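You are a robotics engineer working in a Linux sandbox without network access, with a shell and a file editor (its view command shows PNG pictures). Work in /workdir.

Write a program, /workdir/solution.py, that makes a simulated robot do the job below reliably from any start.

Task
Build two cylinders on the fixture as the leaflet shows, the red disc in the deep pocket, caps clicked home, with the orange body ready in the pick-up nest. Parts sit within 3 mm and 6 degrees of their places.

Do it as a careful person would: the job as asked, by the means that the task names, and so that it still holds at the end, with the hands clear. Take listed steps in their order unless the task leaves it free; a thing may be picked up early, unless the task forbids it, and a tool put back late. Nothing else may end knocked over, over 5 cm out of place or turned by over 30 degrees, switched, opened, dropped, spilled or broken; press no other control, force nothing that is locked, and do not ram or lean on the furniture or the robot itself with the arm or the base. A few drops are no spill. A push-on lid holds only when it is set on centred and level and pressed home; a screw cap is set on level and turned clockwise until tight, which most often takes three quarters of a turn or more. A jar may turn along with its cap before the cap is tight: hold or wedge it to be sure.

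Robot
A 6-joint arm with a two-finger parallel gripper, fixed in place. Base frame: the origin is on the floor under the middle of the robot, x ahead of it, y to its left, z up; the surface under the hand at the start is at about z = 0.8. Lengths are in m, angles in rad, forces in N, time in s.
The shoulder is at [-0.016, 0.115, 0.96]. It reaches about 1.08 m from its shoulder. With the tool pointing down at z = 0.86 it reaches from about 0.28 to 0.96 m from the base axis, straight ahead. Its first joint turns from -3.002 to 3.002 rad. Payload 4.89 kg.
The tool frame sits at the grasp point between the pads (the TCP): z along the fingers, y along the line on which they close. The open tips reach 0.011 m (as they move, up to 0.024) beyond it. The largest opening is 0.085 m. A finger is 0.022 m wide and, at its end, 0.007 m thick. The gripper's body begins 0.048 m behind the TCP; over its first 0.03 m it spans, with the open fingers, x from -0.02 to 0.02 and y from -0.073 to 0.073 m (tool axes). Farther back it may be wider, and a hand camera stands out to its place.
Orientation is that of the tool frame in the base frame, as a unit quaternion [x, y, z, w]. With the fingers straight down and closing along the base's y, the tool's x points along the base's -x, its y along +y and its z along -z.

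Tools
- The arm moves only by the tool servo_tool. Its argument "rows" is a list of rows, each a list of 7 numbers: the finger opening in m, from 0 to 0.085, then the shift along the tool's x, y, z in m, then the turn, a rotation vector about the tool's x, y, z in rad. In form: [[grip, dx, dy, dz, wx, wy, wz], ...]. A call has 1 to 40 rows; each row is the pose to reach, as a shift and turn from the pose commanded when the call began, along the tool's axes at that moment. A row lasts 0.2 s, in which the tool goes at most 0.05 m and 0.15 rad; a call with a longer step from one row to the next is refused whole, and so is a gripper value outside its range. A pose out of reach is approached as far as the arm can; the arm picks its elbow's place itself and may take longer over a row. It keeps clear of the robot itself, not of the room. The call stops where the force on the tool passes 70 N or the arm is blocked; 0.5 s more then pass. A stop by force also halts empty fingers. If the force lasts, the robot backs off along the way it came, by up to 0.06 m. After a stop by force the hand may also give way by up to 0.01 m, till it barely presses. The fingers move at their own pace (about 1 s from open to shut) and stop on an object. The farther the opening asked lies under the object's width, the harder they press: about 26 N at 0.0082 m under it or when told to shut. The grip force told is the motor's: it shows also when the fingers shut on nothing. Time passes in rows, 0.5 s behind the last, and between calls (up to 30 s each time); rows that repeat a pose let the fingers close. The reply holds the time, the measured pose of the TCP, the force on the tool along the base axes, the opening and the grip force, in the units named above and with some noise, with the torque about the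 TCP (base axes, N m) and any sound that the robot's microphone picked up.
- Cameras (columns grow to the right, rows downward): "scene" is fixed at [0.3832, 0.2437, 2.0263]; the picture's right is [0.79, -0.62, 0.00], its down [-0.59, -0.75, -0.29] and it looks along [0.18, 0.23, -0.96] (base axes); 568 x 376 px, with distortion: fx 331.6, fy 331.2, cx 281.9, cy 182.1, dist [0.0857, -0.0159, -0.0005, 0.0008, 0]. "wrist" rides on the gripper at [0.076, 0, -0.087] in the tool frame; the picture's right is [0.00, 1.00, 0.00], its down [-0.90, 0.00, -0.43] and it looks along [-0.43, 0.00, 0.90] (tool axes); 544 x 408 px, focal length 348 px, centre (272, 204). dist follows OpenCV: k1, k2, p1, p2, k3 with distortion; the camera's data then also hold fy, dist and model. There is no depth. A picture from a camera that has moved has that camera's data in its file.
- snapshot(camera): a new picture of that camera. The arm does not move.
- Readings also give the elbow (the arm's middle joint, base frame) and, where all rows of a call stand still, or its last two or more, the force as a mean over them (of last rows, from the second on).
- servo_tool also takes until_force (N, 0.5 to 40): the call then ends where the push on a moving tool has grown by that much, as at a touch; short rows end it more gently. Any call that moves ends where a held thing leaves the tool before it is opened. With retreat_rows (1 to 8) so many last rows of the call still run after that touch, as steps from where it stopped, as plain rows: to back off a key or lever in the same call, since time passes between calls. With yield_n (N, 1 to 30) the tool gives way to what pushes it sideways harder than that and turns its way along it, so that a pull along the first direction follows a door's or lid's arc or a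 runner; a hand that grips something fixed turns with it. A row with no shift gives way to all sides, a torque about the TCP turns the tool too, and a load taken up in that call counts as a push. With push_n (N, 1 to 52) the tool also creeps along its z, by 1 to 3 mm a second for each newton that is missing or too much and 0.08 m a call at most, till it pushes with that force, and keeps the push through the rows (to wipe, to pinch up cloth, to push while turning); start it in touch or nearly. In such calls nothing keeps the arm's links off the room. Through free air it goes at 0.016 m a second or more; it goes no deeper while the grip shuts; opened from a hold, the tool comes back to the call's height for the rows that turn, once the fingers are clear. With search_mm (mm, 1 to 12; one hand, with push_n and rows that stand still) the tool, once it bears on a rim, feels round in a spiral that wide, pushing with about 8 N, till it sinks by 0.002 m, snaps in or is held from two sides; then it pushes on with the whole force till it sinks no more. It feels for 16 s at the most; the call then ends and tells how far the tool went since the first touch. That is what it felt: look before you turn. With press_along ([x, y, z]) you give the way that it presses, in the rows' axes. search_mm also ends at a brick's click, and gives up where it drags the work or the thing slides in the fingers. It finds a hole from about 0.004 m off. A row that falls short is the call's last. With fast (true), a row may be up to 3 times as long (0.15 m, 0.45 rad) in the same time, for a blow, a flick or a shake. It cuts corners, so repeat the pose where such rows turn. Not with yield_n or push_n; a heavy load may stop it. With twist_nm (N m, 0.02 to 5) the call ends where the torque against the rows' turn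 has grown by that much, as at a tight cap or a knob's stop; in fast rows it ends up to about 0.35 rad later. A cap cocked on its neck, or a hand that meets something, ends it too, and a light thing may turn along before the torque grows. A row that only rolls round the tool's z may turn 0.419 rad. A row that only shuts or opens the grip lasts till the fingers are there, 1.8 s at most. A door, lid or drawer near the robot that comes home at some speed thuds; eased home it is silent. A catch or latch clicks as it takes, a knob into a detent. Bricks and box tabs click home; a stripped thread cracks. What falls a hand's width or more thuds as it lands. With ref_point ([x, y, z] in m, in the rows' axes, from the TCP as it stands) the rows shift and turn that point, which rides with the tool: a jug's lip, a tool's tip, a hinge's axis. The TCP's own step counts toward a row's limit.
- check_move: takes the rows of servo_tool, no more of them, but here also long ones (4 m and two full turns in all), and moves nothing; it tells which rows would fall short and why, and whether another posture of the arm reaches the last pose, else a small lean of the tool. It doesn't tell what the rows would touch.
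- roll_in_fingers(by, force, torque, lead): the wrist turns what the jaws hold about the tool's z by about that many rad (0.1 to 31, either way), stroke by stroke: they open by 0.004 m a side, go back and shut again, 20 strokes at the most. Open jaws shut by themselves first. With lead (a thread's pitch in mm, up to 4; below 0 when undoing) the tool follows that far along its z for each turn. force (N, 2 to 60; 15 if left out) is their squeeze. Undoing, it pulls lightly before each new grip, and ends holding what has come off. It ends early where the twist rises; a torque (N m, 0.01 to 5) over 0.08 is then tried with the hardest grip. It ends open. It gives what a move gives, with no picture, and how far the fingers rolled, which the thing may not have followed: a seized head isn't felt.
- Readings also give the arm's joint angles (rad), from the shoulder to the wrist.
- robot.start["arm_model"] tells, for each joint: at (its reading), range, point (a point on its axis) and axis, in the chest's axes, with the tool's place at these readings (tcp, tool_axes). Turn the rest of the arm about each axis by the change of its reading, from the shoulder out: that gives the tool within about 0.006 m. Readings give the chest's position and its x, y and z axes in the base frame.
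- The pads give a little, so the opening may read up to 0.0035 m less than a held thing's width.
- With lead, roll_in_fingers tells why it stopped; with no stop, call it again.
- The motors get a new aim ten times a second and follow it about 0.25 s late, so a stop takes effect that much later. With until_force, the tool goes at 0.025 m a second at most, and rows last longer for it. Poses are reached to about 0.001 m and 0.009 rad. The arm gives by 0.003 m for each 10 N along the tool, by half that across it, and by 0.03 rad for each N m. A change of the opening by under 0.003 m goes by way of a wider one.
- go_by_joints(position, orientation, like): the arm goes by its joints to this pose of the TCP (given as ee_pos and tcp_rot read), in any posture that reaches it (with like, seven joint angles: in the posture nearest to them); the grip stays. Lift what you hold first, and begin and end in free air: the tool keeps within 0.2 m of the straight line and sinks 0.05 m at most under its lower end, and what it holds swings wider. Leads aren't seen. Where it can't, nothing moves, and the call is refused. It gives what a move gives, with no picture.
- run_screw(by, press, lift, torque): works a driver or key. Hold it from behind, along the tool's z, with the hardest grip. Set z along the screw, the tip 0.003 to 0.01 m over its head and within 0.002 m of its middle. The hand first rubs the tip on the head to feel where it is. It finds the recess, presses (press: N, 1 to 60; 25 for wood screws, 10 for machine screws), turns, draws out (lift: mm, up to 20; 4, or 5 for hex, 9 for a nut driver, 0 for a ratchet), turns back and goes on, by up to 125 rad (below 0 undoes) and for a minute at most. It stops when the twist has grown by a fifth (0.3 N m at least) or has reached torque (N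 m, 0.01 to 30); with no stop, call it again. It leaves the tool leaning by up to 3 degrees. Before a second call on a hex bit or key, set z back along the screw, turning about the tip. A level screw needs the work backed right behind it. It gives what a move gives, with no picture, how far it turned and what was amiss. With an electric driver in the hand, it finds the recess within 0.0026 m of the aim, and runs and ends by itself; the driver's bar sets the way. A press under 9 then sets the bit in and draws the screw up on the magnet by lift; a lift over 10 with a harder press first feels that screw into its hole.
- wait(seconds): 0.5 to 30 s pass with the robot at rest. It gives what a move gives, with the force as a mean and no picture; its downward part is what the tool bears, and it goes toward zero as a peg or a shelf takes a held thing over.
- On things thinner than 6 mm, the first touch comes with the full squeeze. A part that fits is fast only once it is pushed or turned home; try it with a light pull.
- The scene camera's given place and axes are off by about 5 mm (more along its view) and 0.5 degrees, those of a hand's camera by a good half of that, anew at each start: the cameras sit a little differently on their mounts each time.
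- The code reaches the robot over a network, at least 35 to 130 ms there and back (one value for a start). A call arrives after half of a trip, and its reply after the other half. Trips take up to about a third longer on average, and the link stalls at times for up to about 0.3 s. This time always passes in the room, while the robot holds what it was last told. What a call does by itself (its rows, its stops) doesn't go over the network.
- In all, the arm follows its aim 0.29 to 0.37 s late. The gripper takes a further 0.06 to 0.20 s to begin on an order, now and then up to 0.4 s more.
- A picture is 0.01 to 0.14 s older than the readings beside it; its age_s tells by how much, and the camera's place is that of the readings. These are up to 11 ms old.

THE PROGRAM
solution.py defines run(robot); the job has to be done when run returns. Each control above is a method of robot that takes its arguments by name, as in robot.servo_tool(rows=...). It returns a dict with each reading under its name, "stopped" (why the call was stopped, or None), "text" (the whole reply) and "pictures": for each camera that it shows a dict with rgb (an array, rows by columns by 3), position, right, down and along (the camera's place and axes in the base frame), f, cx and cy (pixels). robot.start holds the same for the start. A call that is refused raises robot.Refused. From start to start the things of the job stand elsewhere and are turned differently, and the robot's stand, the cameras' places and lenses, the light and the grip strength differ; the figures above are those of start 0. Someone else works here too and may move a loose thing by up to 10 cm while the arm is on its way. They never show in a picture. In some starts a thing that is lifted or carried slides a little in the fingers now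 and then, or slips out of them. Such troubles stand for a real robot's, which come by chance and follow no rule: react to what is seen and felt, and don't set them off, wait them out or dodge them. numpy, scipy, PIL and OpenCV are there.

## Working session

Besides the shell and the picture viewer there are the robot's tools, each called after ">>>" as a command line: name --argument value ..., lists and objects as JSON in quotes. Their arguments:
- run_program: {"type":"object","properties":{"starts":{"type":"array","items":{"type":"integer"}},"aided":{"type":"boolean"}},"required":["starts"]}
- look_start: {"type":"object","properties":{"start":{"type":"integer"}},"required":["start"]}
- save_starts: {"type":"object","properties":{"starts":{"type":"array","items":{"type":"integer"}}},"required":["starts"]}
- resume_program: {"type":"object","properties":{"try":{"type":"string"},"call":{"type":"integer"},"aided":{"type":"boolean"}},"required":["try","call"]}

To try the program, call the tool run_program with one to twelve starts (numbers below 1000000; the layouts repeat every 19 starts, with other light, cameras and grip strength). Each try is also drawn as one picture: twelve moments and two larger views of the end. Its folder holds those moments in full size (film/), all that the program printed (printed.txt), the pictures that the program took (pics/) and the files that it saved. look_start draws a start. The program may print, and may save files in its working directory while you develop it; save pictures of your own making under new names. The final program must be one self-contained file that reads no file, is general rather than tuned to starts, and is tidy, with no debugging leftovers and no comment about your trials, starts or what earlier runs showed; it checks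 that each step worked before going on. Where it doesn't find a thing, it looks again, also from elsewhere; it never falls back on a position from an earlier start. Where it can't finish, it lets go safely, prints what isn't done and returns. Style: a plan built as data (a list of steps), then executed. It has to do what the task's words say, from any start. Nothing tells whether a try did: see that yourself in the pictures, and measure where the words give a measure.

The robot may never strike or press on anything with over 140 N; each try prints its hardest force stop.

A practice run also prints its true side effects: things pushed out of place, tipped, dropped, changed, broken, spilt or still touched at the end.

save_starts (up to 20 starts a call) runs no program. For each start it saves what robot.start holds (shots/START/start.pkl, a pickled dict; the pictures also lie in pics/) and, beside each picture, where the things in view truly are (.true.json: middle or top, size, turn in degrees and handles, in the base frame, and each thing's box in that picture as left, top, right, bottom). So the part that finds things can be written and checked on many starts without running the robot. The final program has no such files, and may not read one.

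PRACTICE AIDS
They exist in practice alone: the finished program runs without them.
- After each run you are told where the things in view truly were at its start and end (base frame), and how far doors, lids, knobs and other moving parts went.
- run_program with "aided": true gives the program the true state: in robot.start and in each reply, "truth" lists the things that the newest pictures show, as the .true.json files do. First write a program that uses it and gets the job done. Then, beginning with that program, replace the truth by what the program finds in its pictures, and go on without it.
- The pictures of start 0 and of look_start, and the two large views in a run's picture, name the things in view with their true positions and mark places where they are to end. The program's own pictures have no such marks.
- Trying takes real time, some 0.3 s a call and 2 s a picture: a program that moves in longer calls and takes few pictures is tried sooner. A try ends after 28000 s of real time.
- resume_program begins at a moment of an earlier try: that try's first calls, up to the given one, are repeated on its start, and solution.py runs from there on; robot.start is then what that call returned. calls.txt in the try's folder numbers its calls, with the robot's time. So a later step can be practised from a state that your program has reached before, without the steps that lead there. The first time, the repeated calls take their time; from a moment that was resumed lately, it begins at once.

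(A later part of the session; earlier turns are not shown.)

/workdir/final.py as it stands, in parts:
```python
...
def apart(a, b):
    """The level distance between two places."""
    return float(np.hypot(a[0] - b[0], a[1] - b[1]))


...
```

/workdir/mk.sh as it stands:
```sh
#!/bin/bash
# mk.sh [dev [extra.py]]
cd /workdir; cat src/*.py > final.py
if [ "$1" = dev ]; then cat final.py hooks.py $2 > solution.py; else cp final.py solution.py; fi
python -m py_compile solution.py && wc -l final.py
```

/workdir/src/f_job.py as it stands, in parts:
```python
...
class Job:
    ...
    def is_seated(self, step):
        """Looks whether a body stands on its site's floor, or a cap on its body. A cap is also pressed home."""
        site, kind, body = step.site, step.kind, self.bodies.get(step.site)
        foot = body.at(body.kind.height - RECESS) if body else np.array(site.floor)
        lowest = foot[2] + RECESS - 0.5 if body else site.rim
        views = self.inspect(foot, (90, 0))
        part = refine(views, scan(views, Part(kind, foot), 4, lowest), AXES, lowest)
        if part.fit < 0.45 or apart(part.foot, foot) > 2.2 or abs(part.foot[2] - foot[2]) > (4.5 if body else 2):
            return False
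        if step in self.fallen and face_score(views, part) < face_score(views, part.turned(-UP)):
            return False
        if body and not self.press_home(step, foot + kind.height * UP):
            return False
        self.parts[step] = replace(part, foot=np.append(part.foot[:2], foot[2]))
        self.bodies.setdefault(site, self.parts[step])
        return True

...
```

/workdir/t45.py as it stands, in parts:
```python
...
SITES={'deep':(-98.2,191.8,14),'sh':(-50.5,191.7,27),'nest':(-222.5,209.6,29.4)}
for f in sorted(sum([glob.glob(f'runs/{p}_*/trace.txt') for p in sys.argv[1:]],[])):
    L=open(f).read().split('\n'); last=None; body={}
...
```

```bash
cd /workdir; for f in runs/01[459]_*/trace.txt runs/02[0-3]_*/trace.txt; do l=$(grep -B2 "Done: orange" $f | grep -o "orange p \[[^]]*\]\|refine <orange \[[^]]*\]" | tr '\n' ' '); [ -n "$l" ] && echo "$f $l" | sed 's/  */ /g; s/runs\///; s/\/trace.txt//'; done
```

```text
014_start1 orange p [-222.2 208.9 42.7] refine <orange [-222.3, 209.3, 29.5] 
014_start2 orange p [-222.7 209. 42.2] refine <orange [-223.2, 208.9, 29.1] 
014_start3 orange p [-222.9 208.4 42.3] refine <orange [-223.0, 209.1, 29.5] 
014_start4 orange p [-223.6 209.8 42.4] refine <orange [-222.2, 210.0, 29.0] 
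014_start6 orange p [-223.2 209.2 42.6] refine <orange [-223.3, 209.1, 29.5] 
014_start7 orange p [-221.8 209.7 42.6] refine <orange [-221.9, 209.9, 29.1] 
014_start8 orange p [-222.1 211.3 42.5] refine <orange [-222.2, 210.5, 28.9] 
014_start9 orange p [-222.9 209.9 42.2] refine <orange [-222.5, 209.0, 29.1] 
015_start10 orange p [-222.8 209.8 42.1] refine <orange [-222.1, 210.7, 29.0] 
015_start15 orange p [-222.8 209.6 42.3] refine <orange [-222.8, 210.0, 29.0] 
019_start32 orange p [-222.5 209.8 42.5] refine <orange [-222.9, 209.4, 29.1] 
019_start33 orange p [-222.3 209.4 42.3] refine <orange [-222.8, 209.2, 29.3] 
019_start34 orange p [-222.3 210.1 42.3] refine <orange [-222.5, 209.5, 29.5] 
019_start35 orange p [-222.4 210.2 42.2] refine <orange [-222.4, 210.1, 29.3] 
019_start36 orange p [-223.1 209.2 42.8] refine <orange [-222.7, 209.4, 29.5] 
019_start37 orange p [-222.1 210.5 42.5] refine <orange [-221.8, 210.2, 29.2] 
021_start100 orange p [-223.6 209.2 42. ] refine <orange [-223.4, 209.1, 29.2] 
021_start101 orange p [-221.8 210.2 42.7] refine <orange [-221.8, 210.3, 29.4] 
021_start102 orange p [-221.2 208. 42.1] refine <orange [-221.7, 208.4, 29.2] 
021_start103 orange p [-222.9 209.3 42.6] refine <orange [-223.2, 209.2, 28.7] 
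021_start104 orange p [-222. 208.7 42.8] refine <orange [-221.5, 209.2, 29.1] 
021_start105 orange p [-222. 208.6 42.3] refine <orange [-222.0, 209.4, 29.3] 
021_start106 orange p [-221.7 209.7 42.6] refine <orange [-221.8, 209.7, 29.3] 
021_start107 orange p [-222.4 208.9 42.3] refine <orange [-222.2, 210.0, 29.6] 
021_start108 orange p [-223.2 208.7 42.3] refine <orange [-223.3, 208.9, 29.1] 
021_start109 orange p [-222.6 210.4 42.5] refine <orange [-222.6, 211.7, 29.2] 
021_start110 orange p [-222.2 209.9 42.8] refine <orange [-222.5, 209.9, 29.4] 
021_start111 orange p [-222.3 209.4 42.5] refine <orange [-222.6, 209.3, 29.2] 
023_start115 orange p [-221.2 209.1 42.4] refine <orange [-221.7, 208.6, 29.4] 
023_start116 orange p [-224.1 210.4 42.8] refine <orange [-223.4, 211.1, 29.8] 
023_start117 orange p [-222.9 209. 42.5] refine <orange [-222.5, 210.2, 29.3] 
```

```bash
cd /workdir; sed -i 's/apart(part.foot, foot) > 2.2 or/apart(part.foot, foot) > 3 or/' src/f_job.py; ./mk.sh; grep -c "apart(part.foot, foot) > 3 or" solution.py; cmp final.py solution.py && md5sum solution.py; grep -n "open(\|truth\|pickle" solution.py
```

```text
1463 final.py
1
98ad4c134f4f6a5e14ab48eadfad4438  solution.py
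```

>>> run_program --starts '[1000,1001,1002,1003,1004,1005,1006,1007,1008,1009,1010,1011]' --aided false

```text
start 1000: the program ran to its end; ended at 503 s after 280 calls; force stops 0; side effects: none; picture: runs/025_start1000/film.png
truly, at the start (base frame, m): red disc part middle [0.753, 0.392, 0.839], turned -44.0 degrees; wide white piston middle [0.574, 0.29, 0.816], turned -153.0 degrees; copper spring middle [0.552, 0.323, 0.813], turned -45.0 degrees; green practice body middle [0.511, 0.364, 0.819], turned -45.0 degrees; narrow brass piston middle [0.739, 0.158, 0.816], turned -5.0 degrees; copper spring middle [0.754, 0.121, 0.813], turned -45.0 degrees; orange practice body middle [0.795, 0.08, 0.819], turned -45.0 degrees; yellow practice cap middle [0.629, 0.247, 0.811], turned -45.0 degrees; yellow practice cap middle [0.678, 0.198, 0.811], turned -45.0 degrees; upper coils middle [0.552, 0.323, 0.821], slid to 0.0 (shut 0.0, open 0.008); practice parts rail middle [0.653, 0.222, 0.803], turned -45.0 degrees
truly, at the end (base frame, m): red disc part middle [0.721, 0.427, 0.826], turned -43.0 degrees; green practice body middle [0.753, 0.393, 0.839], turned -30.0 degrees; orange practice body middle [0.644, 0.528, 0.842], turned -45.0 degrees; yellow practice cap middle [0.721, 0.427, 0.84], turned -45.0 degrees; yellow practice cap middle [0.753, 0.393, 0.853], turned 0.0 degrees; practice parts rail middle [0.653, 0.222, 0.803], turned -45.0 degrees; upper coils middle [0.888, 0.272, 0.929], slid to 0.0 (shut 0.0, open 0.008); spring feeder slide middle [0.88, 0.28, 0.826], slid to 0.0 (shut 0.0, open 0.066); end cap middle [1.042, 0.372, 0.936], turned -45.0 degrees; end cap middle [1.042, 0.372, 0.927], turned -45.0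 degrees
truly, parts that move: upper coils slides from 0 (shut) to 8 (open) mm: 0 at the start, 0 to 2.6 on the way, 0 at the end; spring feeder slide slides from 0 (shut) to 66 (open) mm: 0 at the start, 0 to 0 on the way, 0 at the end; clamp knob turns from 0 (shut) to 180 (open) degrees: 0 at the start, 0 to 0 on the way, 0 at the end; height probe slides from 0 (shut) to 64 (open) mm: 0 at the start, 0 to 0 on the way, 0 at the end; slotted stop bar slides from 0 (shut) to 40 (open) mm: 0 at the start, 0 to 0 on the way, 0 at the end
Done: red disc to the deep pocket.
Done: wide white piston to the deep pocket.
Done: copper spring to the deep pocket.
Done: yellow cap to the deep pocket.
Done: green body to the shallow pocket.
Done: narrow brass piston to the shallow pocket.
Done: copper spring to the shallow pocket.
Done: yellow cap to the shallow pocket.
Done: orange body to the pick-up nest.
The job is done.

start 1001: the program ran to its end; ended at 519 s after 299 calls; force stops 0; side effects: none; picture: runs/025_start1001/film.png
truly, at the start (base frame, m): red disc part middle [0.824, 0.393, 0.839], turned -45.0 degrees; wide white piston middle [0.647, 0.297, 0.816], turned 116.0 degrees; copper spring middle [0.623, 0.323, 0.813], turned -45.0 degrees; green practice body middle [0.582, 0.364, 0.819], turned -45.0 degrees; narrow brass piston middle [0.79, 0.157, 0.816], turned -45.0 degrees; copper spring middle [0.825, 0.121, 0.813], turned -45.0 degrees; orange practice body middle [0.866, 0.08, 0.819], turned -45.0 degrees; yellow practice cap middle [0.699, 0.247, 0.811], turned -45.0 degrees; yellow practice cap middle [0.749, 0.198, 0.811], turned -45.0 degrees; practice parts rail middle [0.724, 0.222, 0.803], turned -45.0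 degrees; upper coils middle [0.623, 0.323, 0.821], slid to 0.0 (shut 0.0, open 0.008); upper coils middle [0.825, 0.121, 0.821], slid to 0.0 (shut 0.0, open 0.008)
truly, at the end (base frame, m): red disc part middle [0.791, 0.427, 0.826], turned -43.0 degrees; green practice body middle [0.823, 0.394, 0.839], turned -45.0 degrees; orange practice body middle [0.715, 0.528, 0.842], turned -45.0 degrees; yellow practice cap middle [0.791, 0.427, 0.84], turned -45.0 degrees; yellow practice cap middle [0.823, 0.394, 0.853], turned 0.0 degrees; upper coils middle [0.959, 0.272, 0.929], slid to 0.0 (shut 0.0, open 0.008); practice parts rail middle [0.724, 0.222, 0.803], turned -45.0 degrees; spring feeder slide middle [0.951, 0.28, 0.826], slid to 0.0 (shut 0.0, open 0.066); end cap middle [1.113, 0.372, 0.936], turned -45.0 degrees; end cap middle [1.113, 0.372, 0.918], turned -45.0 degrees
truly, parts that move: upper coils slides from 0 (shut) to 8 (open) mm: 0 at the start, 0 to 2.6 on the way, 0 at the end; spring feeder slide slides from 0 (shut) to 66 (open) mm: 0 at the start, 0 to 0 on the way, 0 at the end; clamp knob turns from 0 (shut) to 180 (open) degrees: 0 at the start, 0 to 0 on the way, 0 at the end; slotted stop bar slides from 0 (shut) to 40 (open) mm: 0 at the start, 0 to 0 on the way, 0 at the end; cap pusher slides from 0 (shut) to 83 (open) mm: 0 at the start, 0 to 0 on the way, 0 at the end; height probe slides from 0 (shut) to 64 (open) mm: 0 at the start, 0 to 0 on the way, 0 at the end
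Done: red disc to the deep pocket.
Done: wide white piston to the deep pocket.
Done: copper spring to the deep pocket.
Done: yellow cap to the deep pocket.
Done: green body to the shallow pocket.
Done: narrow brass piston to the shallow pocket.
Done: copper spring to the shallow pocket.
Done: yellow cap to the shallow pocket.
Done: orange body to the pick-up nest.
The job is done.

start 1002: the program ran to its end; ended at 506 s after 276 calls; force stops 0; side effects: none; picture: runs/025_start1002/film.png
truly, at the start (base frame, m): red disc part middle [0.718, 0.428, 0.839], turned -45.0 degrees; wide white piston middle [0.552, 0.323, 0.816], turned -45.0 degrees; copper spring middle [0.517, 0.359, 0.813], turned -45.0 degrees; green practice body middle [0.476, 0.4, 0.819], turned -45.0 degrees; narrow brass piston middle [0.694, 0.188, 0.816], turned 179.0 degrees; copper spring middle [0.719, 0.156, 0.813], turned -45.0 degrees; orange practice body middle [0.76, 0.115, 0.819], turned -45.0 degrees; yellow practice cap middle [0.593, 0.282, 0.811], turned -45.0 degrees; yellow practice cap middle [0.637, 0.24, 0.811], turned -71.0 degrees; upper coils middle [0.517, 0.359, 0.821], slid to 0.0 (shut 0.0, open 0.008); practice parts rail middle [0.618, 0.257, 0.803], turned -45.0 degrees; upper coils middle [0.719, 0.156, 0.821], slid to 0.0 (shut 0.0, open 0.008); upper coils middle [0.853, 0.307, 0.929], slid to 0.0 (shut 0.0, open 0.008); spare end cap middle [0.303, 0.638, 0.807], turned -45.0 degrees
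truly, at the end (base frame, m): red disc part middle [0.685, 0.463, 0.826], turned -50.0 degrees; green practice body middle [0.719, 0.429, 0.839], turned -30.0 degrees; orange practice body middle [0.609, 0.562, 0.842], turned -45.0 degrees; yellow practice cap middle [0.685, 0.463, 0.84], turned -45.0 degrees; yellow practice cap middle [0.719, 0.429, 0.853], turned -100.0 degrees; upper coils middle [0.853, 0.307, 0.929], slid to 0.0 (shut 0.0, open 0.008); practice parts rail middle [0.618, 0.257, 0.803], turned -45.0 degrees; spring feeder slide middle [0.845, 0.315, 0.826], slid to 0.0 (shut 0.0, open 0.066)
truly, parts that move: upper coils slides from 0 (shut) to 8 (open) mm: 0 at the start, 0 to 2.6 on the way, 0 at the end; spring feeder slide slides from 0 (shut) to 66 (open) mm: 0 at the start, 0 to 0 on the way, 0 at the end; clamp knob turns from 0 (shut) to 180 (open) degrees: 0 at the start, 0 to 0 on the way, 0 at the end; cap pusher slides from 0 (shut) to 83 (open) mm: 0 at the start, 0 to 0 on the way, 0 at the end; height probe slides from 0 (shut) to 64 (open) mm: 0 at the start, 0 to 0 on the way, 0 at the end; slotted stop bar slides from 0 (shut) to 40 (open) mm: 0 at the start, 0 to 0 on the way, 0 at the end
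Done: red disc to the deep pocket.
Done: wide white piston to the deep pocket.
Done: copper spring to the deep pocket.
Done: yellow cap to the deep pocket.
Done: green body to the shallow pocket.
Done: narrow brass piston to the shallow pocket.
Done: copper spring to the shallow pocket.
Done: yellow cap to the shallow pocket.
Done: orange body to the pick-up nest.
The job is done.

start 1003: the program ran to its end; ended at 513 s after 273 calls; force stops 0; side effects: none; picture: runs/025_start1003/film.png
truly, at the start (base frame, m): red disc part middle [0.683, 0.393, 0.839], turned -45.0 degrees; wide white piston middle [0.517, 0.288, 0.816], turned -45.0 degrees; copper spring middle [0.482, 0.323, 0.813], turned -45.0 degrees; green practice body middle [0.441, 0.364, 0.819], turned -45.0 degrees; narrow brass piston middle [0.648, 0.156, 0.816], turned -45.0 degrees; copper spring middle [0.663, 0.121, 0.813], turned -27.0 degrees; orange practice body middle [0.725, 0.08, 0.819], turned -45.0 degrees; yellow practice cap middle [0.558, 0.247, 0.811], turned -45.0 degrees; yellow practice cap middle [0.607, 0.197, 0.811], turned -45.0 degrees; upper coils middle [0.482, 0.323, 0.821], slid to 0.0 (shut 0.0, open 0.008); practice parts rail middle [0.583, 0.222, 0.803], turned -45.0 degrees; upper coils middle [0.663, 0.121, 0.821], slid to 0.0 (shut 0.0, open 0.008)
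truly, at the end (base frame, m): red disc part middle [0.65, 0.427, 0.826], turned -45.0 degrees; green practice body middle [0.683, 0.393, 0.839], turned -45.0 degrees; orange practice body middle [0.575, 0.527, 0.842], turned -45.0 degrees; yellow practice cap middle [0.65, 0.427, 0.84], turned -45.0 degrees; yellow practice cap middle [0.683, 0.393, 0.853], turned 0.0 degrees; practice parts rail middle [0.583, 0.222, 0.803], turned -45.0 degrees; upper coils middle [0.818, 0.271, 0.929], slid to 0.0 (shut 0.0, open 0.008); spring feeder slide middle [0.809, 0.28, 0.826], slid to 0.0 (shut 0.0, open 0.066); end cap middle [0.972, 0.372, 0.936], turned -45.0 degrees
truly, parts that move: upper coils slides from 0 (shut) to 8 (open) mm: 0 at the start, 0 to 2.6 on the way, 0 at the end; spring feeder slide slides from 0 (shut) to 66 (open) mm: 0 at the start, 0 to 0 on the way, 0 at the end; clamp knob turns from 0 (shut) to 180 (open) degrees: 0 at the start, 0 to 0 on the way, 0 at the end; height probe slides from 0 (shut) to 64 (open) mm: 0 at the start, 0 to 0 on the way, 0 at the end; slotted stop bar slides from 0 (shut) to 40 (open) mm: 0 at the start, 0 to 0 on the way, 0 at the end
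Done: red disc to the deep pocket.
Done: wide white piston to the deep pocket.
Done: copper spring to the deep pocket.
Done: yellow cap to the deep pocket.
Done: green body to the shallow pocket.
Done: narrow brass piston to the shallow pocket.
Done: copper spring to the shallow pocket.
Done: yellow cap to the shallow pocket.
Done: orange body to the pick-up nest.
The job is done.

start 1004: the program ran to its end; ended at 783 s after 396 calls; force stops 0; side effects: none; picture: runs/025_start1004/film.png
truly, at the start (base frame, m): red disc part middle [0.683, 0.463, 0.839], turned -44.0 degrees; wide white piston middle [0.513, 0.363, 0.816], turned -45.0 degrees; copper spring middle [0.478, 0.398, 0.813], turned -45.0 degrees; green practice body middle [0.437, 0.439, 0.819], turned -45.0 degrees; narrow brass piston middle [0.644, 0.231, 0.816], turned -45.0 degrees; copper spring middle [0.679, 0.195, 0.813], turned -45.0 degrees; orange practice body middle [0.72, 0.154, 0.819], turned -45.0 degrees; yellow practice cap middle [0.554, 0.322, 0.811], turned -45.0 degrees; yellow practice cap middle [0.603, 0.272, 0.811], turned -45.0 degrees; practice parts rail middle [0.578, 0.297, 0.803], turned -45.0 degrees; upper coils middle [0.478, 0.398, 0.821], slid to 0.0 (shut 0.0, open 0.008); upper coils middle [0.679, 0.195, 0.821], slid to 0.0 (shut 0.0, open 0.008); upper coils middle [0.818, 0.342, 0.929], slid to 0.0 (shut 0.0, open 0.008); spring feeder slide middle [0.809, 0.35, 0.826], slid to 0.0 (shut 0.0, open 0.066)
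truly, at the end (base frame, m): red disc part middle [0.65, 0.498, 0.826], turned -44.0 degrees; green practice body middle [0.684, 0.464, 0.839], turned -56.0 degrees; orange practice body middle [0.575, 0.599, 0.842], turned -45.0 degrees; yellow practice cap middle [0.65, 0.498, 0.84], turned -55.0 degrees; yellow practice cap middle [0.684, 0.464, 0.853], turned 0.0 degrees; practice parts rail middle [0.578, 0.297, 0.803], turned -45.0 degrees; upper coils middle [0.818, 0.342, 0.929], slid to 0.0 (shut 0.0, open 0.008); spring feeder slide middle [0.809, 0.35, 0.826], slid to 0.0 (shut 0.0, open 0.066)
truly, parts that move: upper coils slides from 0 (shut) to 8 (open) mm: 0 at the start, 0 to 2.6 on the way, 0 at the end; spring feeder slide slides from 0 (shut) to 66 (open) mm: 0 at the start, 0 to 0 on the way, 0 at the end; clamp knob turns from 0 (shut) to 180 (open) degrees: 0 at the start, 0 to 0 on the way, 0 at the end; cap pusher slides from 0 (shut) to 83 (open) mm: 0 at the start, 0 to 0 on the way, 0 at the end; height probe slides from 0 (shut) to 64 (open) mm: 0 at the start, 0 to 0 on the way, 0 at the end; slotted stop bar slides from 0 (shut) to 40 (open) mm: 0 at the start, 0 to 0 on the way, 0 at the end
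Done: red disc to the deep pocket.
Done: wide white piston to the deep pocket.
Done: copper spring to the deep pocket.
Trouble: the yellow cap slipped out of the fingers.
The yellow cap has fallen over and is stood up again.
Done: yellow cap to the deep pocket.
Trouble: the green body slipped out of the fingers.
Trouble: the green body slipped out of the fingers.
Done: green body to the shallow pocket.
Done: narrow brass piston to the shallow pocket.
Done: copper spring to the shallow pocket.
Done: yellow cap to the shallow pocket.
Done: orange body to the pick-up nest.
The job is done.

start 1005: the program ran to its end; ended at 536 s after 291 calls; force stops 0; side effects: none; picture: runs/025_start1005/film.png
truly, at the start (base frame, m): red disc part middle [0.718, 0.499, 0.839], turned -45.0 degrees; wide white piston middle [0.552, 0.394, 0.816], turned -45.0 degrees; copper spring middle [0.517, 0.429, 0.813], turned -45.0 degrees; green practice body middle [0.476, 0.47, 0.819], turned -45.0 degrees; narrow brass piston middle [0.696, 0.252, 0.816], turned 111.0 degrees; copper spring middle [0.719, 0.227, 0.813], turned -45.0 degrees; orange practice body middle [0.76, 0.186, 0.819], turned -45.0 degrees; yellow practice cap middle [0.593, 0.353, 0.811], turned -45.0 degrees; yellow practice cap middle [0.643, 0.303, 0.811], turned -45.0 degrees; upper coils middle [0.517, 0.429, 0.821], slid to 0.0 (shut 0.0, open 0.008); practice parts rail middle [0.618, 0.328, 0.803], turned -45.0 degrees
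truly, at the end (base frame, m): red disc part middle [0.685, 0.532, 0.826], turned -44.0 degrees; green practice body middle [0.718, 0.5, 0.839], turned -31.0 degrees; orange practice body middle [0.609, 0.634, 0.842], turned -45.0 degrees; yellow practice cap middle [0.685, 0.532, 0.84], turned -45.0 degrees; yellow practice cap middle [0.718, 0.5, 0.853], turned 0.0 degrees; practice parts rail middle [0.618, 0.328, 0.803], turned -45.0 degrees; spring feeder slide middle [0.845, 0.386, 0.826], slid to 0.0 (shut 0.0, open 0.066); end cap middle [1.007, 0.478, 0.936], turned -45.0 degrees
truly, parts that move: upper coils slides from 0 (shut) to 8 (open) mm: 0 at the start, 0 to 2.6 on the way, 2.5 at the end; spring feeder slide slides from 0 (shut) to 66 (open) mm: 0 at the start, 0 to 0 on the way, 0 at the end; clamp knob turns from 0 (shut) to 180 (open) degrees: 0 at the start, 0 to 0 on the way, 0 at the end; slotted stop bar slides from 0 (shut) to 40 (open) mm: 0 at the start, 0 to 0 on the way, 0 at the end; cap pusher slides from 0 (shut) to 83 (open) mm: 0 at the start, 0 to 0 on the way, 0 at the end; height probe slides from 0 (shut) to 64 (open) mm: 0 at the start, 0 to 0 on the way, 0 at the end
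Done: red disc to the deep pocket.
Done: wide white piston to the deep pocket.
Done: copper spring to the deep pocket.
Done: yellow cap to the deep pocket.
Done: green body to the shallow pocket.
Done: narrow brass piston to the shallow pocket.
Done: copper spring to the shallow pocket.
Done: yellow cap to the shallow pocket.
Done: orange body to the pick-up nest.
The job is done.

start 1006: the program ran to its end; ended at 688 s after 373 calls; force stops 0; side effects: none; picture: runs/025_start1006/film.png
truly, at the start (base frame, m): red disc part middle [0.647, 0.428, 0.839], turned -45.0 degrees; wide white piston middle [0.481, 0.323, 0.816], turned -45.0 degrees; copper spring middle [0.446, 0.359, 0.813], turned -45.0 degrees; green practice body middle [0.405, 0.4, 0.819], turned -45.0 degrees; narrow brass piston middle [0.613, 0.192, 0.816], turned -45.0 degrees; copper spring middle [0.652, 0.14, 0.813], turned -76.0 degrees; orange practice body middle [0.689, 0.116, 0.819], turned -45.0 degrees; yellow practice cap middle [0.522, 0.282, 0.811], turned -45.0 degrees; yellow practice cap middle [0.572, 0.233, 0.811], turned -45.0 degrees; upper coils middle [0.446, 0.359, 0.821], slid to 0.0 (shut 0.0, open 0.008); practice parts rail middle [0.547, 0.258, 0.803], turned -45.0 degrees; upper coils middle [0.652, 0.14, 0.821], slid to 0.0 (shut 0.0, open 0.008)
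truly, at the end (base frame, m): red disc part middle [0.614, 0.462, 0.826], turned -45.0 degrees; green practice body middle [0.648, 0.429, 0.839], turned -45.0 degrees; orange practice body middle [0.539, 0.562, 0.842], turned -45.0 degrees; yellow practice cap middle [0.614, 0.462, 0.84], turned -45.0 degrees; yellow practice cap middle [0.648, 0.429, 0.853], turned 1.0 degrees; practice parts rail middle [0.547, 0.258, 0.803], turned -45.0 degrees; upper coils middle [0.782, 0.307, 0.929], slid to 0.0 (shut 0.0, open 0.008); spring feeder slide middle [0.774, 0.315, 0.826], slid to 0.0 (shut 0.0, open 0.066); end cap middle [0.936, 0.408, 0.936], turned -45.0 degrees; end cap middle [0.936, 0.408, 0.927], turned -45.0 degrees; end cap middle [0.936, 0.408, 0.918], turned -45.0 degrees; end cap middle [0.936, 0.408, 0.91], turned -45.0 degrees; end cap middle [0.936, 0.408, 0.901], turned -45.0 degrees
truly, parts that move: upper coils slides from 0 (shut) to 8 (open) mm: 0 at the start, 0 to 2.7 on the way, 0 at the end; spring feeder slide slides from 0 (shut) to 66 (open) mm: 0 at the start, 0 to 0 on the way, 0 at the end; clamp knob turns from 0 (shut) to 180 (open) degrees: 0 at the start, 0 to 0 on the way, 0 at the end; cap pusher slides from 0 (shut) to 83 (open) mm: 0 at the start, 0 to 0 on the way, 0 at the end; height probe slides from 0 (shut) to 64 (open) mm: 0 at the start, 0 to 0 on the way, 0 at the end; slotted stop bar slides from 0 (shut) to 40 (open) mm: 0 at the start, 0 to 0 on the way, 0 at the end
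Done: red disc to the deep pocket.
Done: wide white piston to the deep pocket.
Trouble: the copper spring is no longer under the hand.
The copper spring isn't where it was.
Trouble: the copper spring slipped out of the fingers.
Done: copper spring to the deep pocket.
Done: yellow cap to the deep pocket.
Done: green body to the shallow pocket.
Done: narrow brass piston to the shallow pocket.
Done: copper spring to the shallow pocket.
Done: yellow cap to the shallow pocket.
Done: orange body to the pick-up nest.
The job is done.

start 1007: the program ran to its end; ended at 624 s after 336 calls; force stops 0; side effects: none; picture: runs/025_start1007/film.png
truly, at the start (base frame, m): red disc part middle [0.718, 0.428, 0.839], turned -45.0 degrees; wide white piston middle [0.563, 0.327, 0.816], turned 27.0 degrees; green practice body middle [0.476, 0.4, 0.819], turned -45.0 degrees; orange practice body middle [0.76, 0.116, 0.819], turned -45.0 degrees; yellow practice cap middle [0.593, 0.282, 0.811], turned -45.0 degrees; yellow practice cap middle [0.643, 0.233, 0.811], turned -45.0 degrees; spare end cap middle [0.302, 0.638, 0.807], turned -45.0 degrees; upper coils middle [0.344, 0.663, 0.817], slid to 0.0 (shut 0.0, open 0.008); coil spring middle [0.344, 0.663, 0.809], turned 121.0 degrees; upper coils middle [0.33, 0.684, 0.817], slid to 0.0 (shut 0.0, open 0.008); spare end cap middle [0.267, 0.673, 0.807], turned -45.0 degrees; coil spring middle [0.33, 0.684, 0.809], turned -128.0 degrees; upper coils middle [0.311, 0.7, 0.817], slid to 0.0 (shut 0.0, open 0.008); coil spring middle [0.311, 0.7, 0.809], turned 33.0 degrees; tray of spare parts middle [0.32, 0.691, 0.806], turned -45.0 degrees; upper coils middle [0.294, 0.717, 0.817],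 slid to 0.0 (shut 0.0, open 0.008)
truly, at the end (base frame, m): red disc part middle [0.685, 0.462, 0.826], turned -44.0 degrees; green practice body middle [0.718, 0.429, 0.839], turned -44.0 degrees; orange practice body middle [0.609, 0.563, 0.842], turned -45.0 degrees; yellow practice cap middle [0.685, 0.462, 0.84], turned -45.0 degrees; yellow practice cap middle [0.718, 0.429, 0.853], turned 0.0 degrees; practice parts rail middle [0.618, 0.258, 0.803], turned -45.0 degrees; spring feeder slide middle [0.844, 0.315, 0.826], slid to 0.0 (shut 0.0, open 0.066); end cap middle [1.007, 0.408, 0.936], turned -45.0 degrees
truly, parts that move: upper coils slides from 0 (shut) to 8 (open) mm: 0 at the start, 0 to 0 on the way, 0 at the end; spring feeder slide slides from 0 (shut) to 66 (open) mm: 0 at the start, 0 to 0 on the way, 0 at the end; clamp knob turns from 0 (shut) to 180 (open) degrees: 0 at the start, 0 to 0 on the way, 0 at the end; slotted stop bar slides from 0 (shut) to 40 (open) mm: 0 at the start, 0 to 0 on the way, 0 at the end; height probe slides from 0 (shut) to 64 (open) mm: 0 at the start, 0 to 0 on the way, 0 at the end
Done: red disc to the deep pocket.
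Done: wide white piston to the deep pocket.
Done: copper spring to the deep pocket.
Done: yellow cap to the deep pocket.
Done: green body to the shallow pocket.
Trouble: the narrow brass piston slipped out of the fingers.
Done: narrow brass piston to the shallow pocket.
Trouble: the copper spring slipped out of the fingers.
Done: copper spring to the shallow pocket.
Done: yellow cap to the shallow pocket.
Done: orange body to the pick-up nest.
The job is done.

start 1008: the program ran to its end; ended at 504 s after 261 calls; force stops 0; side effects: none; picture: runs/025_start1008/film.png
truly, at the start (base frame, m): red disc part middle [0.753, 0.322, 0.839], turned -45.0 degrees; wide white piston middle [0.588, 0.217, 0.816], turned -45.0 degrees; copper spring middle [0.546, 0.265, 0.813], turned 21.0 degrees; green practice body middle [0.511, 0.294, 0.819], turned -45.0 degrees; narrow brass piston middle [0.703, 0.087, 0.816], turned -91.0 degrees; copper spring middle [0.754, 0.051, 0.813], turned -45.0 degrees; orange practice body middle [0.795, 0.01, 0.819], turned -45.0 degrees; yellow practice cap middle [0.629, 0.176, 0.811], turned -45.0 degrees; yellow practice cap middle [0.678, 0.127, 0.811], turned -45.0 degrees; upper coils middle [0.754, 0.051, 0.821], slid to 0.0 (shut 0.0, open 0.008); practice parts rail middle [0.653, 0.152, 0.803], turned -45.0 degrees; upper coils middle [0.546, 0.265, 0.821], slid to 0.0 (shut 0.0, open 0.008); coil spring middle [0.888, 0.201, 0.921], turned -45.0 degrees; spring feeder slide middle [0.88, 0.209, 0.826], slid to 0.0 (shut 0.0, open 0.066)
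truly, at the end (base frame, m): red disc part middle [0.72, 0.356, 0.826], turned -45.0 degrees; green practice body middle [0.753, 0.322, 0.839], turned -45.0 degrees; orange practice body middle [0.645, 0.458, 0.842], turned -45.0 degrees; yellow practice cap middle [0.72, 0.356, 0.84], turned -45.0 degrees; yellow practice cap middle [0.753, 0.322, 0.853], turned 0.0 degrees; practice parts rail middle [0.653, 0.152, 0.803], turned -45.0 degrees; spring feeder slide middle [0.88, 0.209, 0.826], slid to 0.0 (shut 0.0, open 0.066); end cap middle [1.042, 0.302, 0.936], turned -45.0 degrees
truly, parts that move: upper coils slides from 0 (shut) to 8 (open) mm: 0 at the start, 0 to 0 on the way, 0 at the end; spring feeder slide slides from 0 (shut) to 66 (open) mm: 0 at the start, 0 to 0 on the way, 0 at the end; slotted stop bar slides from 0 (shut) to 40 (open) mm: 0 at the start, 0 to 0 on the way, 0 at the end; clamp knob turns from 0 (shut) to 180 (open) degrees: 0 at the start, 0 to 0 on the way, 0 at the end; cap pusher slides from 0 (shut) to 83 (open) mm: 0 at the start, 0 to 0 on the way, 0 at the end; height probe slides from 0 (shut) to 64 (open) mm: 0 at the start, 0 to 0 on the way, 0 at the end
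Done: red disc to the deep pocket.
Done: wide white piston to the deep pocket.
Done: copper spring to the deep pocket.
Done: yellow cap to the deep pocket.
Done: green body to the shallow pocket.
Done: narrow brass piston to the shallow pocket.
Done: copper spring to the shallow pocket.
Done: yellow cap to the shallow pocket.
Done: orange body to the pick-up nest.
The job is done.

start 1009: the program ran to its end; ended at 1034 s after 613 calls; force stops 0; side effects: none; picture: runs/025_start1009/film.png
truly, at the start (base frame, m): red disc part middle [0.789, 0.499, 0.839], turned -45.0 degrees; wide white piston middle [0.623, 0.394, 0.816], turned -45.0 degrees; copper spring middle [0.588, 0.429, 0.813], turned -45.0 degrees; green practice body middle [0.547, 0.47, 0.819], turned -45.0 degrees; narrow brass piston middle [0.754, 0.262, 0.816], turned -45.0 degrees; copper spring middle [0.79, 0.227, 0.813], turned -45.0 degrees; orange practice body middle [0.831, 0.186, 0.819], turned -45.0 degrees; yellow practice cap middle [0.664, 0.353, 0.811], turned -45.0 degrees; yellow practice cap middle [0.713, 0.303, 0.811], turned -45.0 degrees; upper coils middle [0.588, 0.429, 0.821], slid to 0.0 (shut 0.0, open 0.008); spare end cap middle [0.373, 0.709, 0.807], turned -45.0 degrees
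truly, at the end (base frame, m): red disc part middle [0.756, 0.533, 0.826], turned -46.0 degrees; green practice body middle [0.789, 0.5, 0.839], turned -35.0 degrees; orange practice body middle [0.68, 0.632, 0.842], turned -45.0 degrees; yellow practice cap middle [0.756, 0.533, 0.84], turned -45.0 degrees; yellow practice cap middle [0.789, 0.5, 0.853], turned 0.0 degrees; practice parts rail middle [0.689, 0.328, 0.803], turned -45.0 degrees; upper coils middle [0.924, 0.377, 0.929], slid to 0.0 (shut 0.0, open 0.008); spring feeder slide middle [0.915, 0.386, 0.826], slid to 0.0 (shut 0.0, open 0.066); end cap middle [1.078, 0.478, 0.936], turned -45.0 degrees
truly, parts that move: upper coils slides from 0 (shut) to 8 (open) mm: 0 at the start, 0 to 2.6 on the way, 0 at the end; spring feeder slide slides from 0 (shut) to 66 (open) mm: 0 at the start, 0 to 0 on the way, 0 at the end; clamp knob turns from 0 (shut) to 180 (open) degrees: 0 at the start, 0 to 0 on the way, 0 at the end; cap pusher slides from 0 (shut) to 83 (open) mm: 0 at the start, 0 to 0 on the way, 0 at the end; height probe slides from 0 (shut) to 64 (open) mm: 0 at the start, 0 to 0 on the way, 0 at the end; slotted stop bar slides from 0 (shut) to 40 (open) mm: 0 at the start, 0 to 0 on the way, 0 at the end
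Done: red disc to the deep pocket.
Done: wide white piston to the deep pocket.
Done: copper spring to the deep pocket.
The yellow cap has slid in the fingers.
Done: yellow cap to the deep pocket.
Done: green body to the shallow pocket.
Done: narrow brass piston to the shallow pocket.
Done: copper spring to the shallow pocket.
The yellow cap has slid in the fingers.
Trouble: the yellow cap doesn't go in.
Done: yellow cap to the shallow pocket.
Done: orange body to the pick-up nest.
The job is done.

start 1010: the program ran to its end; ended at 828 s after 441 calls; force stops 0; side effects: none; picture: runs/025_start1010/film.png
truly, at the start (base frame, m): red disc part middle [0.789, 0.428, 0.839], turned -45.0 degrees; wide white piston middle [0.63, 0.318, 0.816], turned -45.0 degrees; green practice body middle [0.554, 0.394, 0.819], turned -45.0 degrees; narrow brass piston middle [0.762, 0.186, 0.816], turned -45.0 degrees; orange practice body middle [0.838, 0.11, 0.819], turned -45.0 degrees; yellow practice cap middle [0.671, 0.277, 0.811], turned -45.0 degrees; yellow practice cap middle [0.721, 0.227, 0.811], turned -45.0 degrees
truly, at the end (base frame, m): red disc part middle [0.755, 0.463, 0.826], turned -45.0 degrees; green practice body middle [0.79, 0.429, 0.839], turned -60.0 degrees; orange practice body middle [0.68, 0.562, 0.842], turned -45.0 degrees; yellow practice cap middle [0.755, 0.463, 0.84], turned -45.0 degrees; yellow practice cap middle [0.79, 0.429, 0.853], turned 0.0 degrees; upper coils middle [0.924, 0.307, 0.929], slid to 0.0 (shut 0.0, open 0.008); practice parts rail middle [0.696, 0.252, 0.803], turned -45.0 degrees; coil spring middle [0.924, 0.307, 0.921], turned -45.0 degrees; spring feeder slide middle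 [0.915, 0.315, 0.826], slid to 0.0 (shut 0.0, open 0.066); end cap middle [1.077, 0.408, 0.936], turned -45.0 degrees
truly, parts that move: spring feeder slide slides from 0 (shut) to 66 (open) mm: 0 at the start, 0 to 0 on the way, 0 at the end; upper coils slides from 0 (shut) to 8 (open) mm: 0 at the start, 0 to 2.4 on the way, 0 at the end; clamp knob turns from 0 (shut) to 180 (open) degrees: 0 at the start, 0 to 0 on the way, 0 at the end; slotted stop bar slides from 0 (shut) to 40 (open) mm: 0 at the start, 0 to 0 on the way, 0 at the end; cap pusher slides from 0 (shut) to 83 (open) mm: 0 at the start, 0 to 0 on the way, 0 at the end; height probe slides from 0 (shut) to 64 (open) mm: 0 at the start, 0 to 0 on the way, 0 at the end
Done: red disc to the deep pocket.
The wide white piston isn't where it was.
Trouble: the wide white piston wasn't found.
The wide white piston isn't where it was.
Done: wide white piston to the deep pocket.
Done: copper spring to the deep pocket.
Done: yellow cap to the deep pocket.
Done: green body to the shallow pocket.
Done: narrow brass piston to the shallow pocket.
Done: copper spring to the shallow pocket.
Done: yellow cap to the shallow pocket.
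Done: orange body to the pick-up nest.
The job is done.

start 1011: the program ran to its end; ended at 542 s after 299 calls; force stops 0; side effects: none; picture: runs/025_start1011/film.png
truly, at the start (base frame, m): red disc part middle [0.789, 0.428, 0.839], turned -45.0 degrees; wide white piston middle [0.623, 0.323, 0.816], turned -45.0 degrees; green practice body middle [0.547, 0.4, 0.819], turned -45.0 degrees; narrow brass piston middle [0.754, 0.192, 0.816], turned -45.0 degrees; copper spring middle [0.79, 0.156, 0.813], turned -45.0 degrees; orange practice body middle [0.831, 0.115, 0.819], turned -45.0 degrees; yellow practice cap middle [0.664, 0.282, 0.811], turned -45.0 degrees; yellow practice cap middle [0.713, 0.233, 0.811], turned -45.0 degrees; upper coils middle [0.79, 0.156, 0.821], slid to 0.0 (shut 0.0, open 0.008); practice parts rail middle [0.689, 0.257, 0.803], turned -45.0 degrees
truly, at the end (base frame, m): red disc part middle [0.755, 0.463, 0.826], turned -45.0 degrees; green practice body middle [0.79, 0.429, 0.839], turned -43.0 degrees; orange practice body middle [0.681, 0.562, 0.842], turned -45.0 degrees; yellow practice cap middle [0.755, 0.463, 0.84], turned -45.0 degrees; yellow practice cap middle [0.79, 0.429, 0.853], turned 0.0 degrees; practice parts rail middle [0.689, 0.257, 0.803], turned -45.0 degrees; upper coils middle [0.924, 0.307, 0.929], slid to 0.0 (shut 0.0, open 0.008); spring feeder slide middle [0.915, 0.315, 0.826], slid to 0.0 (shut 0.0, open 0.066); end cap middle [1.078, 0.407, 0.936], turned -45.0 degrees
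truly, parts that move: upper coils slides from 0 (shut) to 8 (open) mm: 0 at the start, 0 to 2.6 on the way, 0 at the end; spring feeder slide slides from 0 (shut) to 66 (open) mm: 0 at the start, 0 to 0 on the way, 0 at the end; clamp knob turns from 0 (shut) to 180 (open) degrees: 0 at the start, 0 to 0 on the way, 0 at the end; cap pusher slides from 0 (shut) to 83 (open) mm: 0 at the start, 0 to 0 on the way, 0 at the end; height probe slides from 0 (shut) to 64 (open) mm: 0 at the start, 0 to 0 on the way, 0 at the end; slotted stop bar slides from 0 (shut) to 40 (open) mm: 0 at the start, 0 to 0 on the way, 0 at the end
Done: red disc to the deep pocket.
Done: wide white piston to the deep pocket.
Done: copper spring to the deep pocket.
Done: yellow cap to the deep pocket.
Done: green body to the shallow pocket.
Done: narrow brass piston to the shallow pocket.
Done: copper spring to the shallow pocket.
Done: yellow cap to the shallow pocket.
Done: orange body to the pick-up nest.
The job is done.
```

View /workdir/runs/025_start1010/film.png

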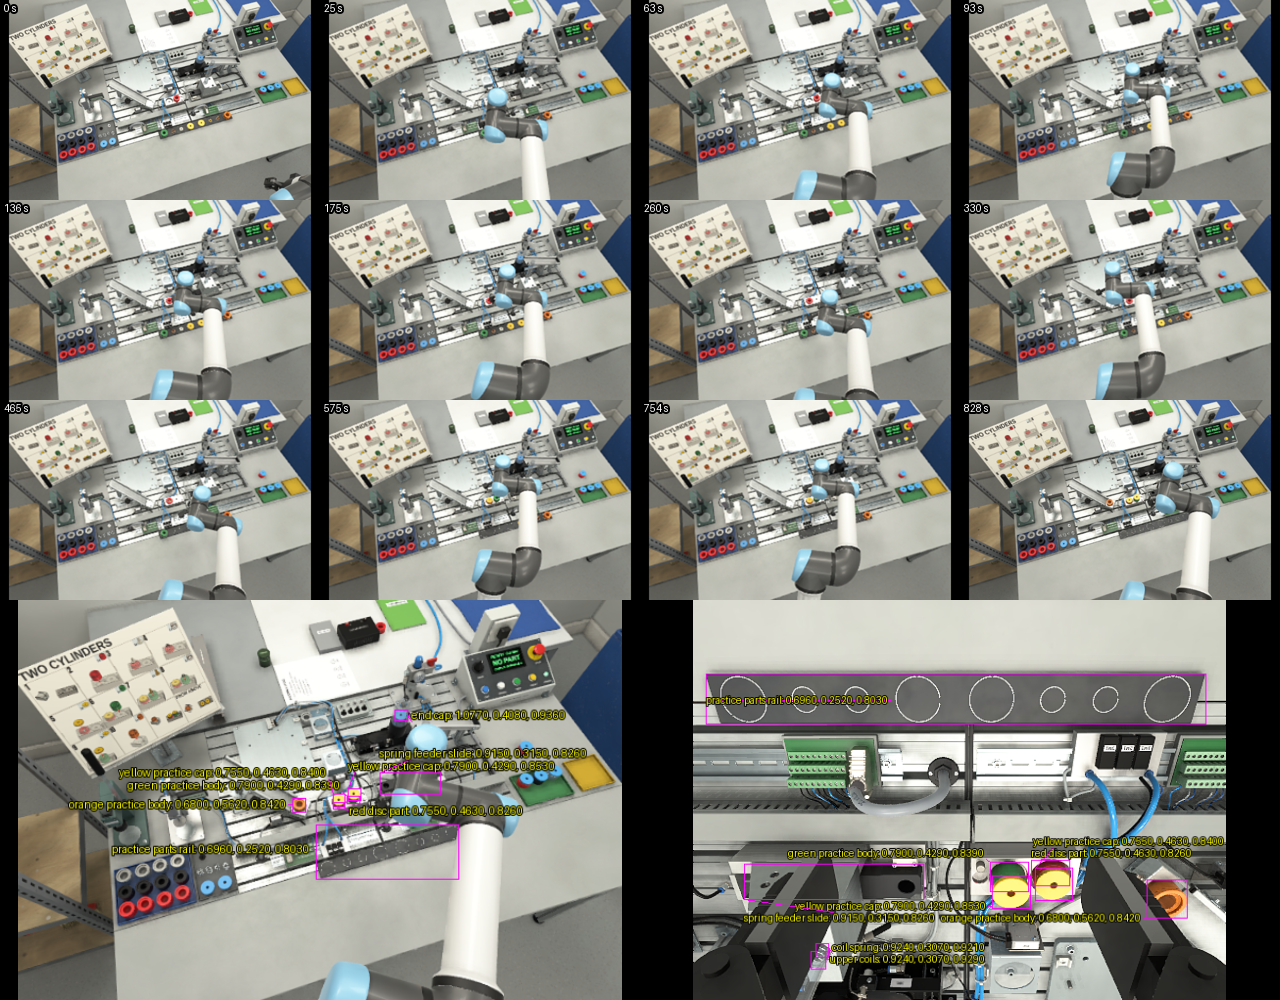

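```bash
cd /workdir; ls runs/025_start1010 runs/025_start1010/pics | head -30; ls runs/025_start1010/pics | wc -l; sed -n '60,200p' runs/025_start1010/calls.txt | cut -c1-60 | grep -n snapshot | awk '{printf "%s ", $1}'; cat runs/025_start1010/pics/$(ls runs/025_start1010/pics | grep json | sed -n 10p)
```

```text
runs/025_start1010:
calls.txt
film
film.png
pics
printed.txt
solution.py

runs/025_start1010/pics:
000_scene.json
000_scene.png
000_wrist.json
000_wrist.png
002_scene.json
002_scene.png
003_wrist.json
003_wrist.png
005_wrist.json
005_wrist.png
008_wrist.json
008_wrist.png
010_wrist.json
010_wrist.png
012_wrist.json
012_wrist.png
015_wrist.json
015_wrist.png
017_wrist.json
017_wrist.png
019_wrist.json
268
5:64 7:66 9:68 11:70 13:72 15:74 17:76 19:78 21:80 23:82 26:85 29:88 31:90 33:92 36:95 38:97 40:99 42:101 44:103 46:105 48:107 50:109 52:111 54:113 56:115 58:117 60:119 62:121 64:123 66:125 68:127 70:129 72:131 74:133 76:135 78:137 80:139 82:141 84:143 86:145 88:147 90:149 93:152 96:155 98:157 100:159 103:162 105:164 107:166 109:168 111:170 113:172 115:174 117:176 119:178 121:180 123:182 125:184 127:186 129:188 133:192 {"position": [0.625, 0.2922, 1.0175], "right": [0.6999, 0.7142, 0.0027], "down": [0.6422, -0.6311, 0.4352], "along": [0.3125, -0.3029, -0.9004], "f": 347.7, "cx": 272.0, "cy": 204.0, "age_s": 0.124}
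```

```bash
cd /workdir; cat > m2.py <<'EOF'
import sys,cv2,numpy as np
d=sys.argv[1]; ims=[]
for n in sys.argv[2:]:
    im=cv2.imread(f'runs/{d}/pics/{int(n):03d}_wrist.png'); cv2.putText(im,n,(5,25),0,0.8,(0,0,255),2); ims.append(im)
while len(ims)%3: ims.append(ims[0]*0)
cv2.imwrite('o.png',np.vstack([np.hstack(ims[i:i+3]) for i in range(0,len(ims),3)]))
EOF
python m2.py 025_start1010 64 66 68 174 176 178 180 182 192
```

```text
[ WARN:0@0.014] global loadsave.cpp:275 findDecoder imread_('runs/025_start1010/pics/064_wrist.png'): can't open/read file: check file path/integrity
[ WARN:0@0.014] global loadsave.cpp:275 findDecoder imread_('runs/025_start1010/pics/066_wrist.png'): can't open/read file: check file path/integrity
[ WARN:0@0.023] global loadsave.cpp:275 findDecoder imread_('runs/025_start1010/pics/174_wrist.png'): can't open/read file: check file path/integrity
[ WARN:0@0.023] global loadsave.cpp:275 findDecoder imread_('runs/025_start1010/pics/176_wrist.png'): can't open/read file: check file path/integrity
[ WARN:0@0.023] global loadsave.cpp:275 findDecoder imread_('runs/025_start1010/pics/178_wrist.png'): can't open/read file: check file path/integrity
[ WARN:0@0.023] global loadsave.cpp:275 findDecoder imread_('runs/025_start1010/pics/180_wrist.png'): can't open/read file: check file path/integrity
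[ WARN:0@0.023] global loadsave.cpp:275 findDecoder imread_('runs/025_start1010/pics/182_wrist.png'): can't open/read file: check file path/integrity
[ WARN:0@0.023] global loadsave.cpp:275 findDecoder imread_('runs/025_start1010/pics/192_wrist.png'): can't open/read file: check file path/integrity
Traceback (most recent call last):
  File "/workdir/m2.py", line 6, in <module>
    cv2.imwrite('o.png',np.vstack([np.hstack(ims[i:i+3]) for i in range(0,len(ims),3)]))
                                   ~~~~~~~~~^^^^^^^^^^^^
ValueError: all the input arrays must have same number of dimensions, but the array at index 0 has 1 dimension(s) and the array at index 2 has 3 dimension(s)
```

View /workdir/o.png

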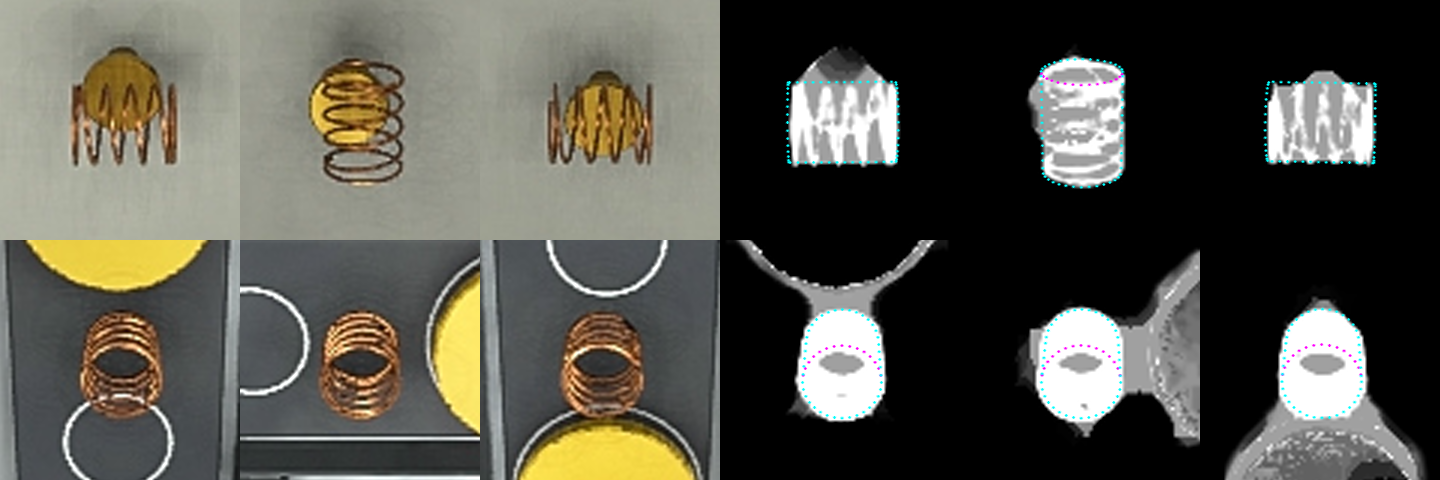

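```bash
cd /workdir; ls runs/025_start1010/pics | grep png | sed 's/_wrist.png//' | tr '\n' ' '; echo; grep snapshot runs/025_start1010/calls.txt | awk '{printf "%s ", $1}'
```

```text
000_scene.png 000 002_scene.png 003 005 008 010 012 015 017 019 022 024 027 029 032 034 037 039 042 044 047 049 052 055 057 062 068 079 081 084 086 089 091 094 096 098 101 105 108 111 113 117 119 122 124 126 128 131 133 135 137 140 142 145 147 150 152 154 157 159 161 164 166 168 170 173 175 177 179 183 186 188 190 194 196 198 200 202 205 207 209 211 213 215 218 220 222 227 237 251 254 256 258 262 268 276 278 280 283 287 294 313 316 325 327 333 339 349 351 353 355 359 366 378 380 382 384 388 394 423 425 427 429 433 439 449 451 461 463 466 474 487 489 
2 3 5 7 9 11 13 15 17 19 21 23 25 27 29 31 33 35 37 39 41 43 45 47 51 56 64 66 68 70 72 74 76 78 80 82 85 88 90 92 95 97 99 101 103 105 107 109 111 113 115 117 119 121 123 125 127 129 131 133 135 137 139 141 143 145 147 149 152 155 157 159 162 164 166 168 170 172 174 176 178 180 182 184 186 188 192 202 215 217 219 221 225 230 238 240 242 244 248 255 273 275 284 286 291 297 306 308 310 312 316 322 334 336 338 340 343 349 377 379 381 383 386 392 402 404 413 415 418 425 438 440 
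```

```bash
cd /workdir; python m2.py 025_start1010 84 86 150 152 218 220 222 227 237
```

```text
(no output)
```

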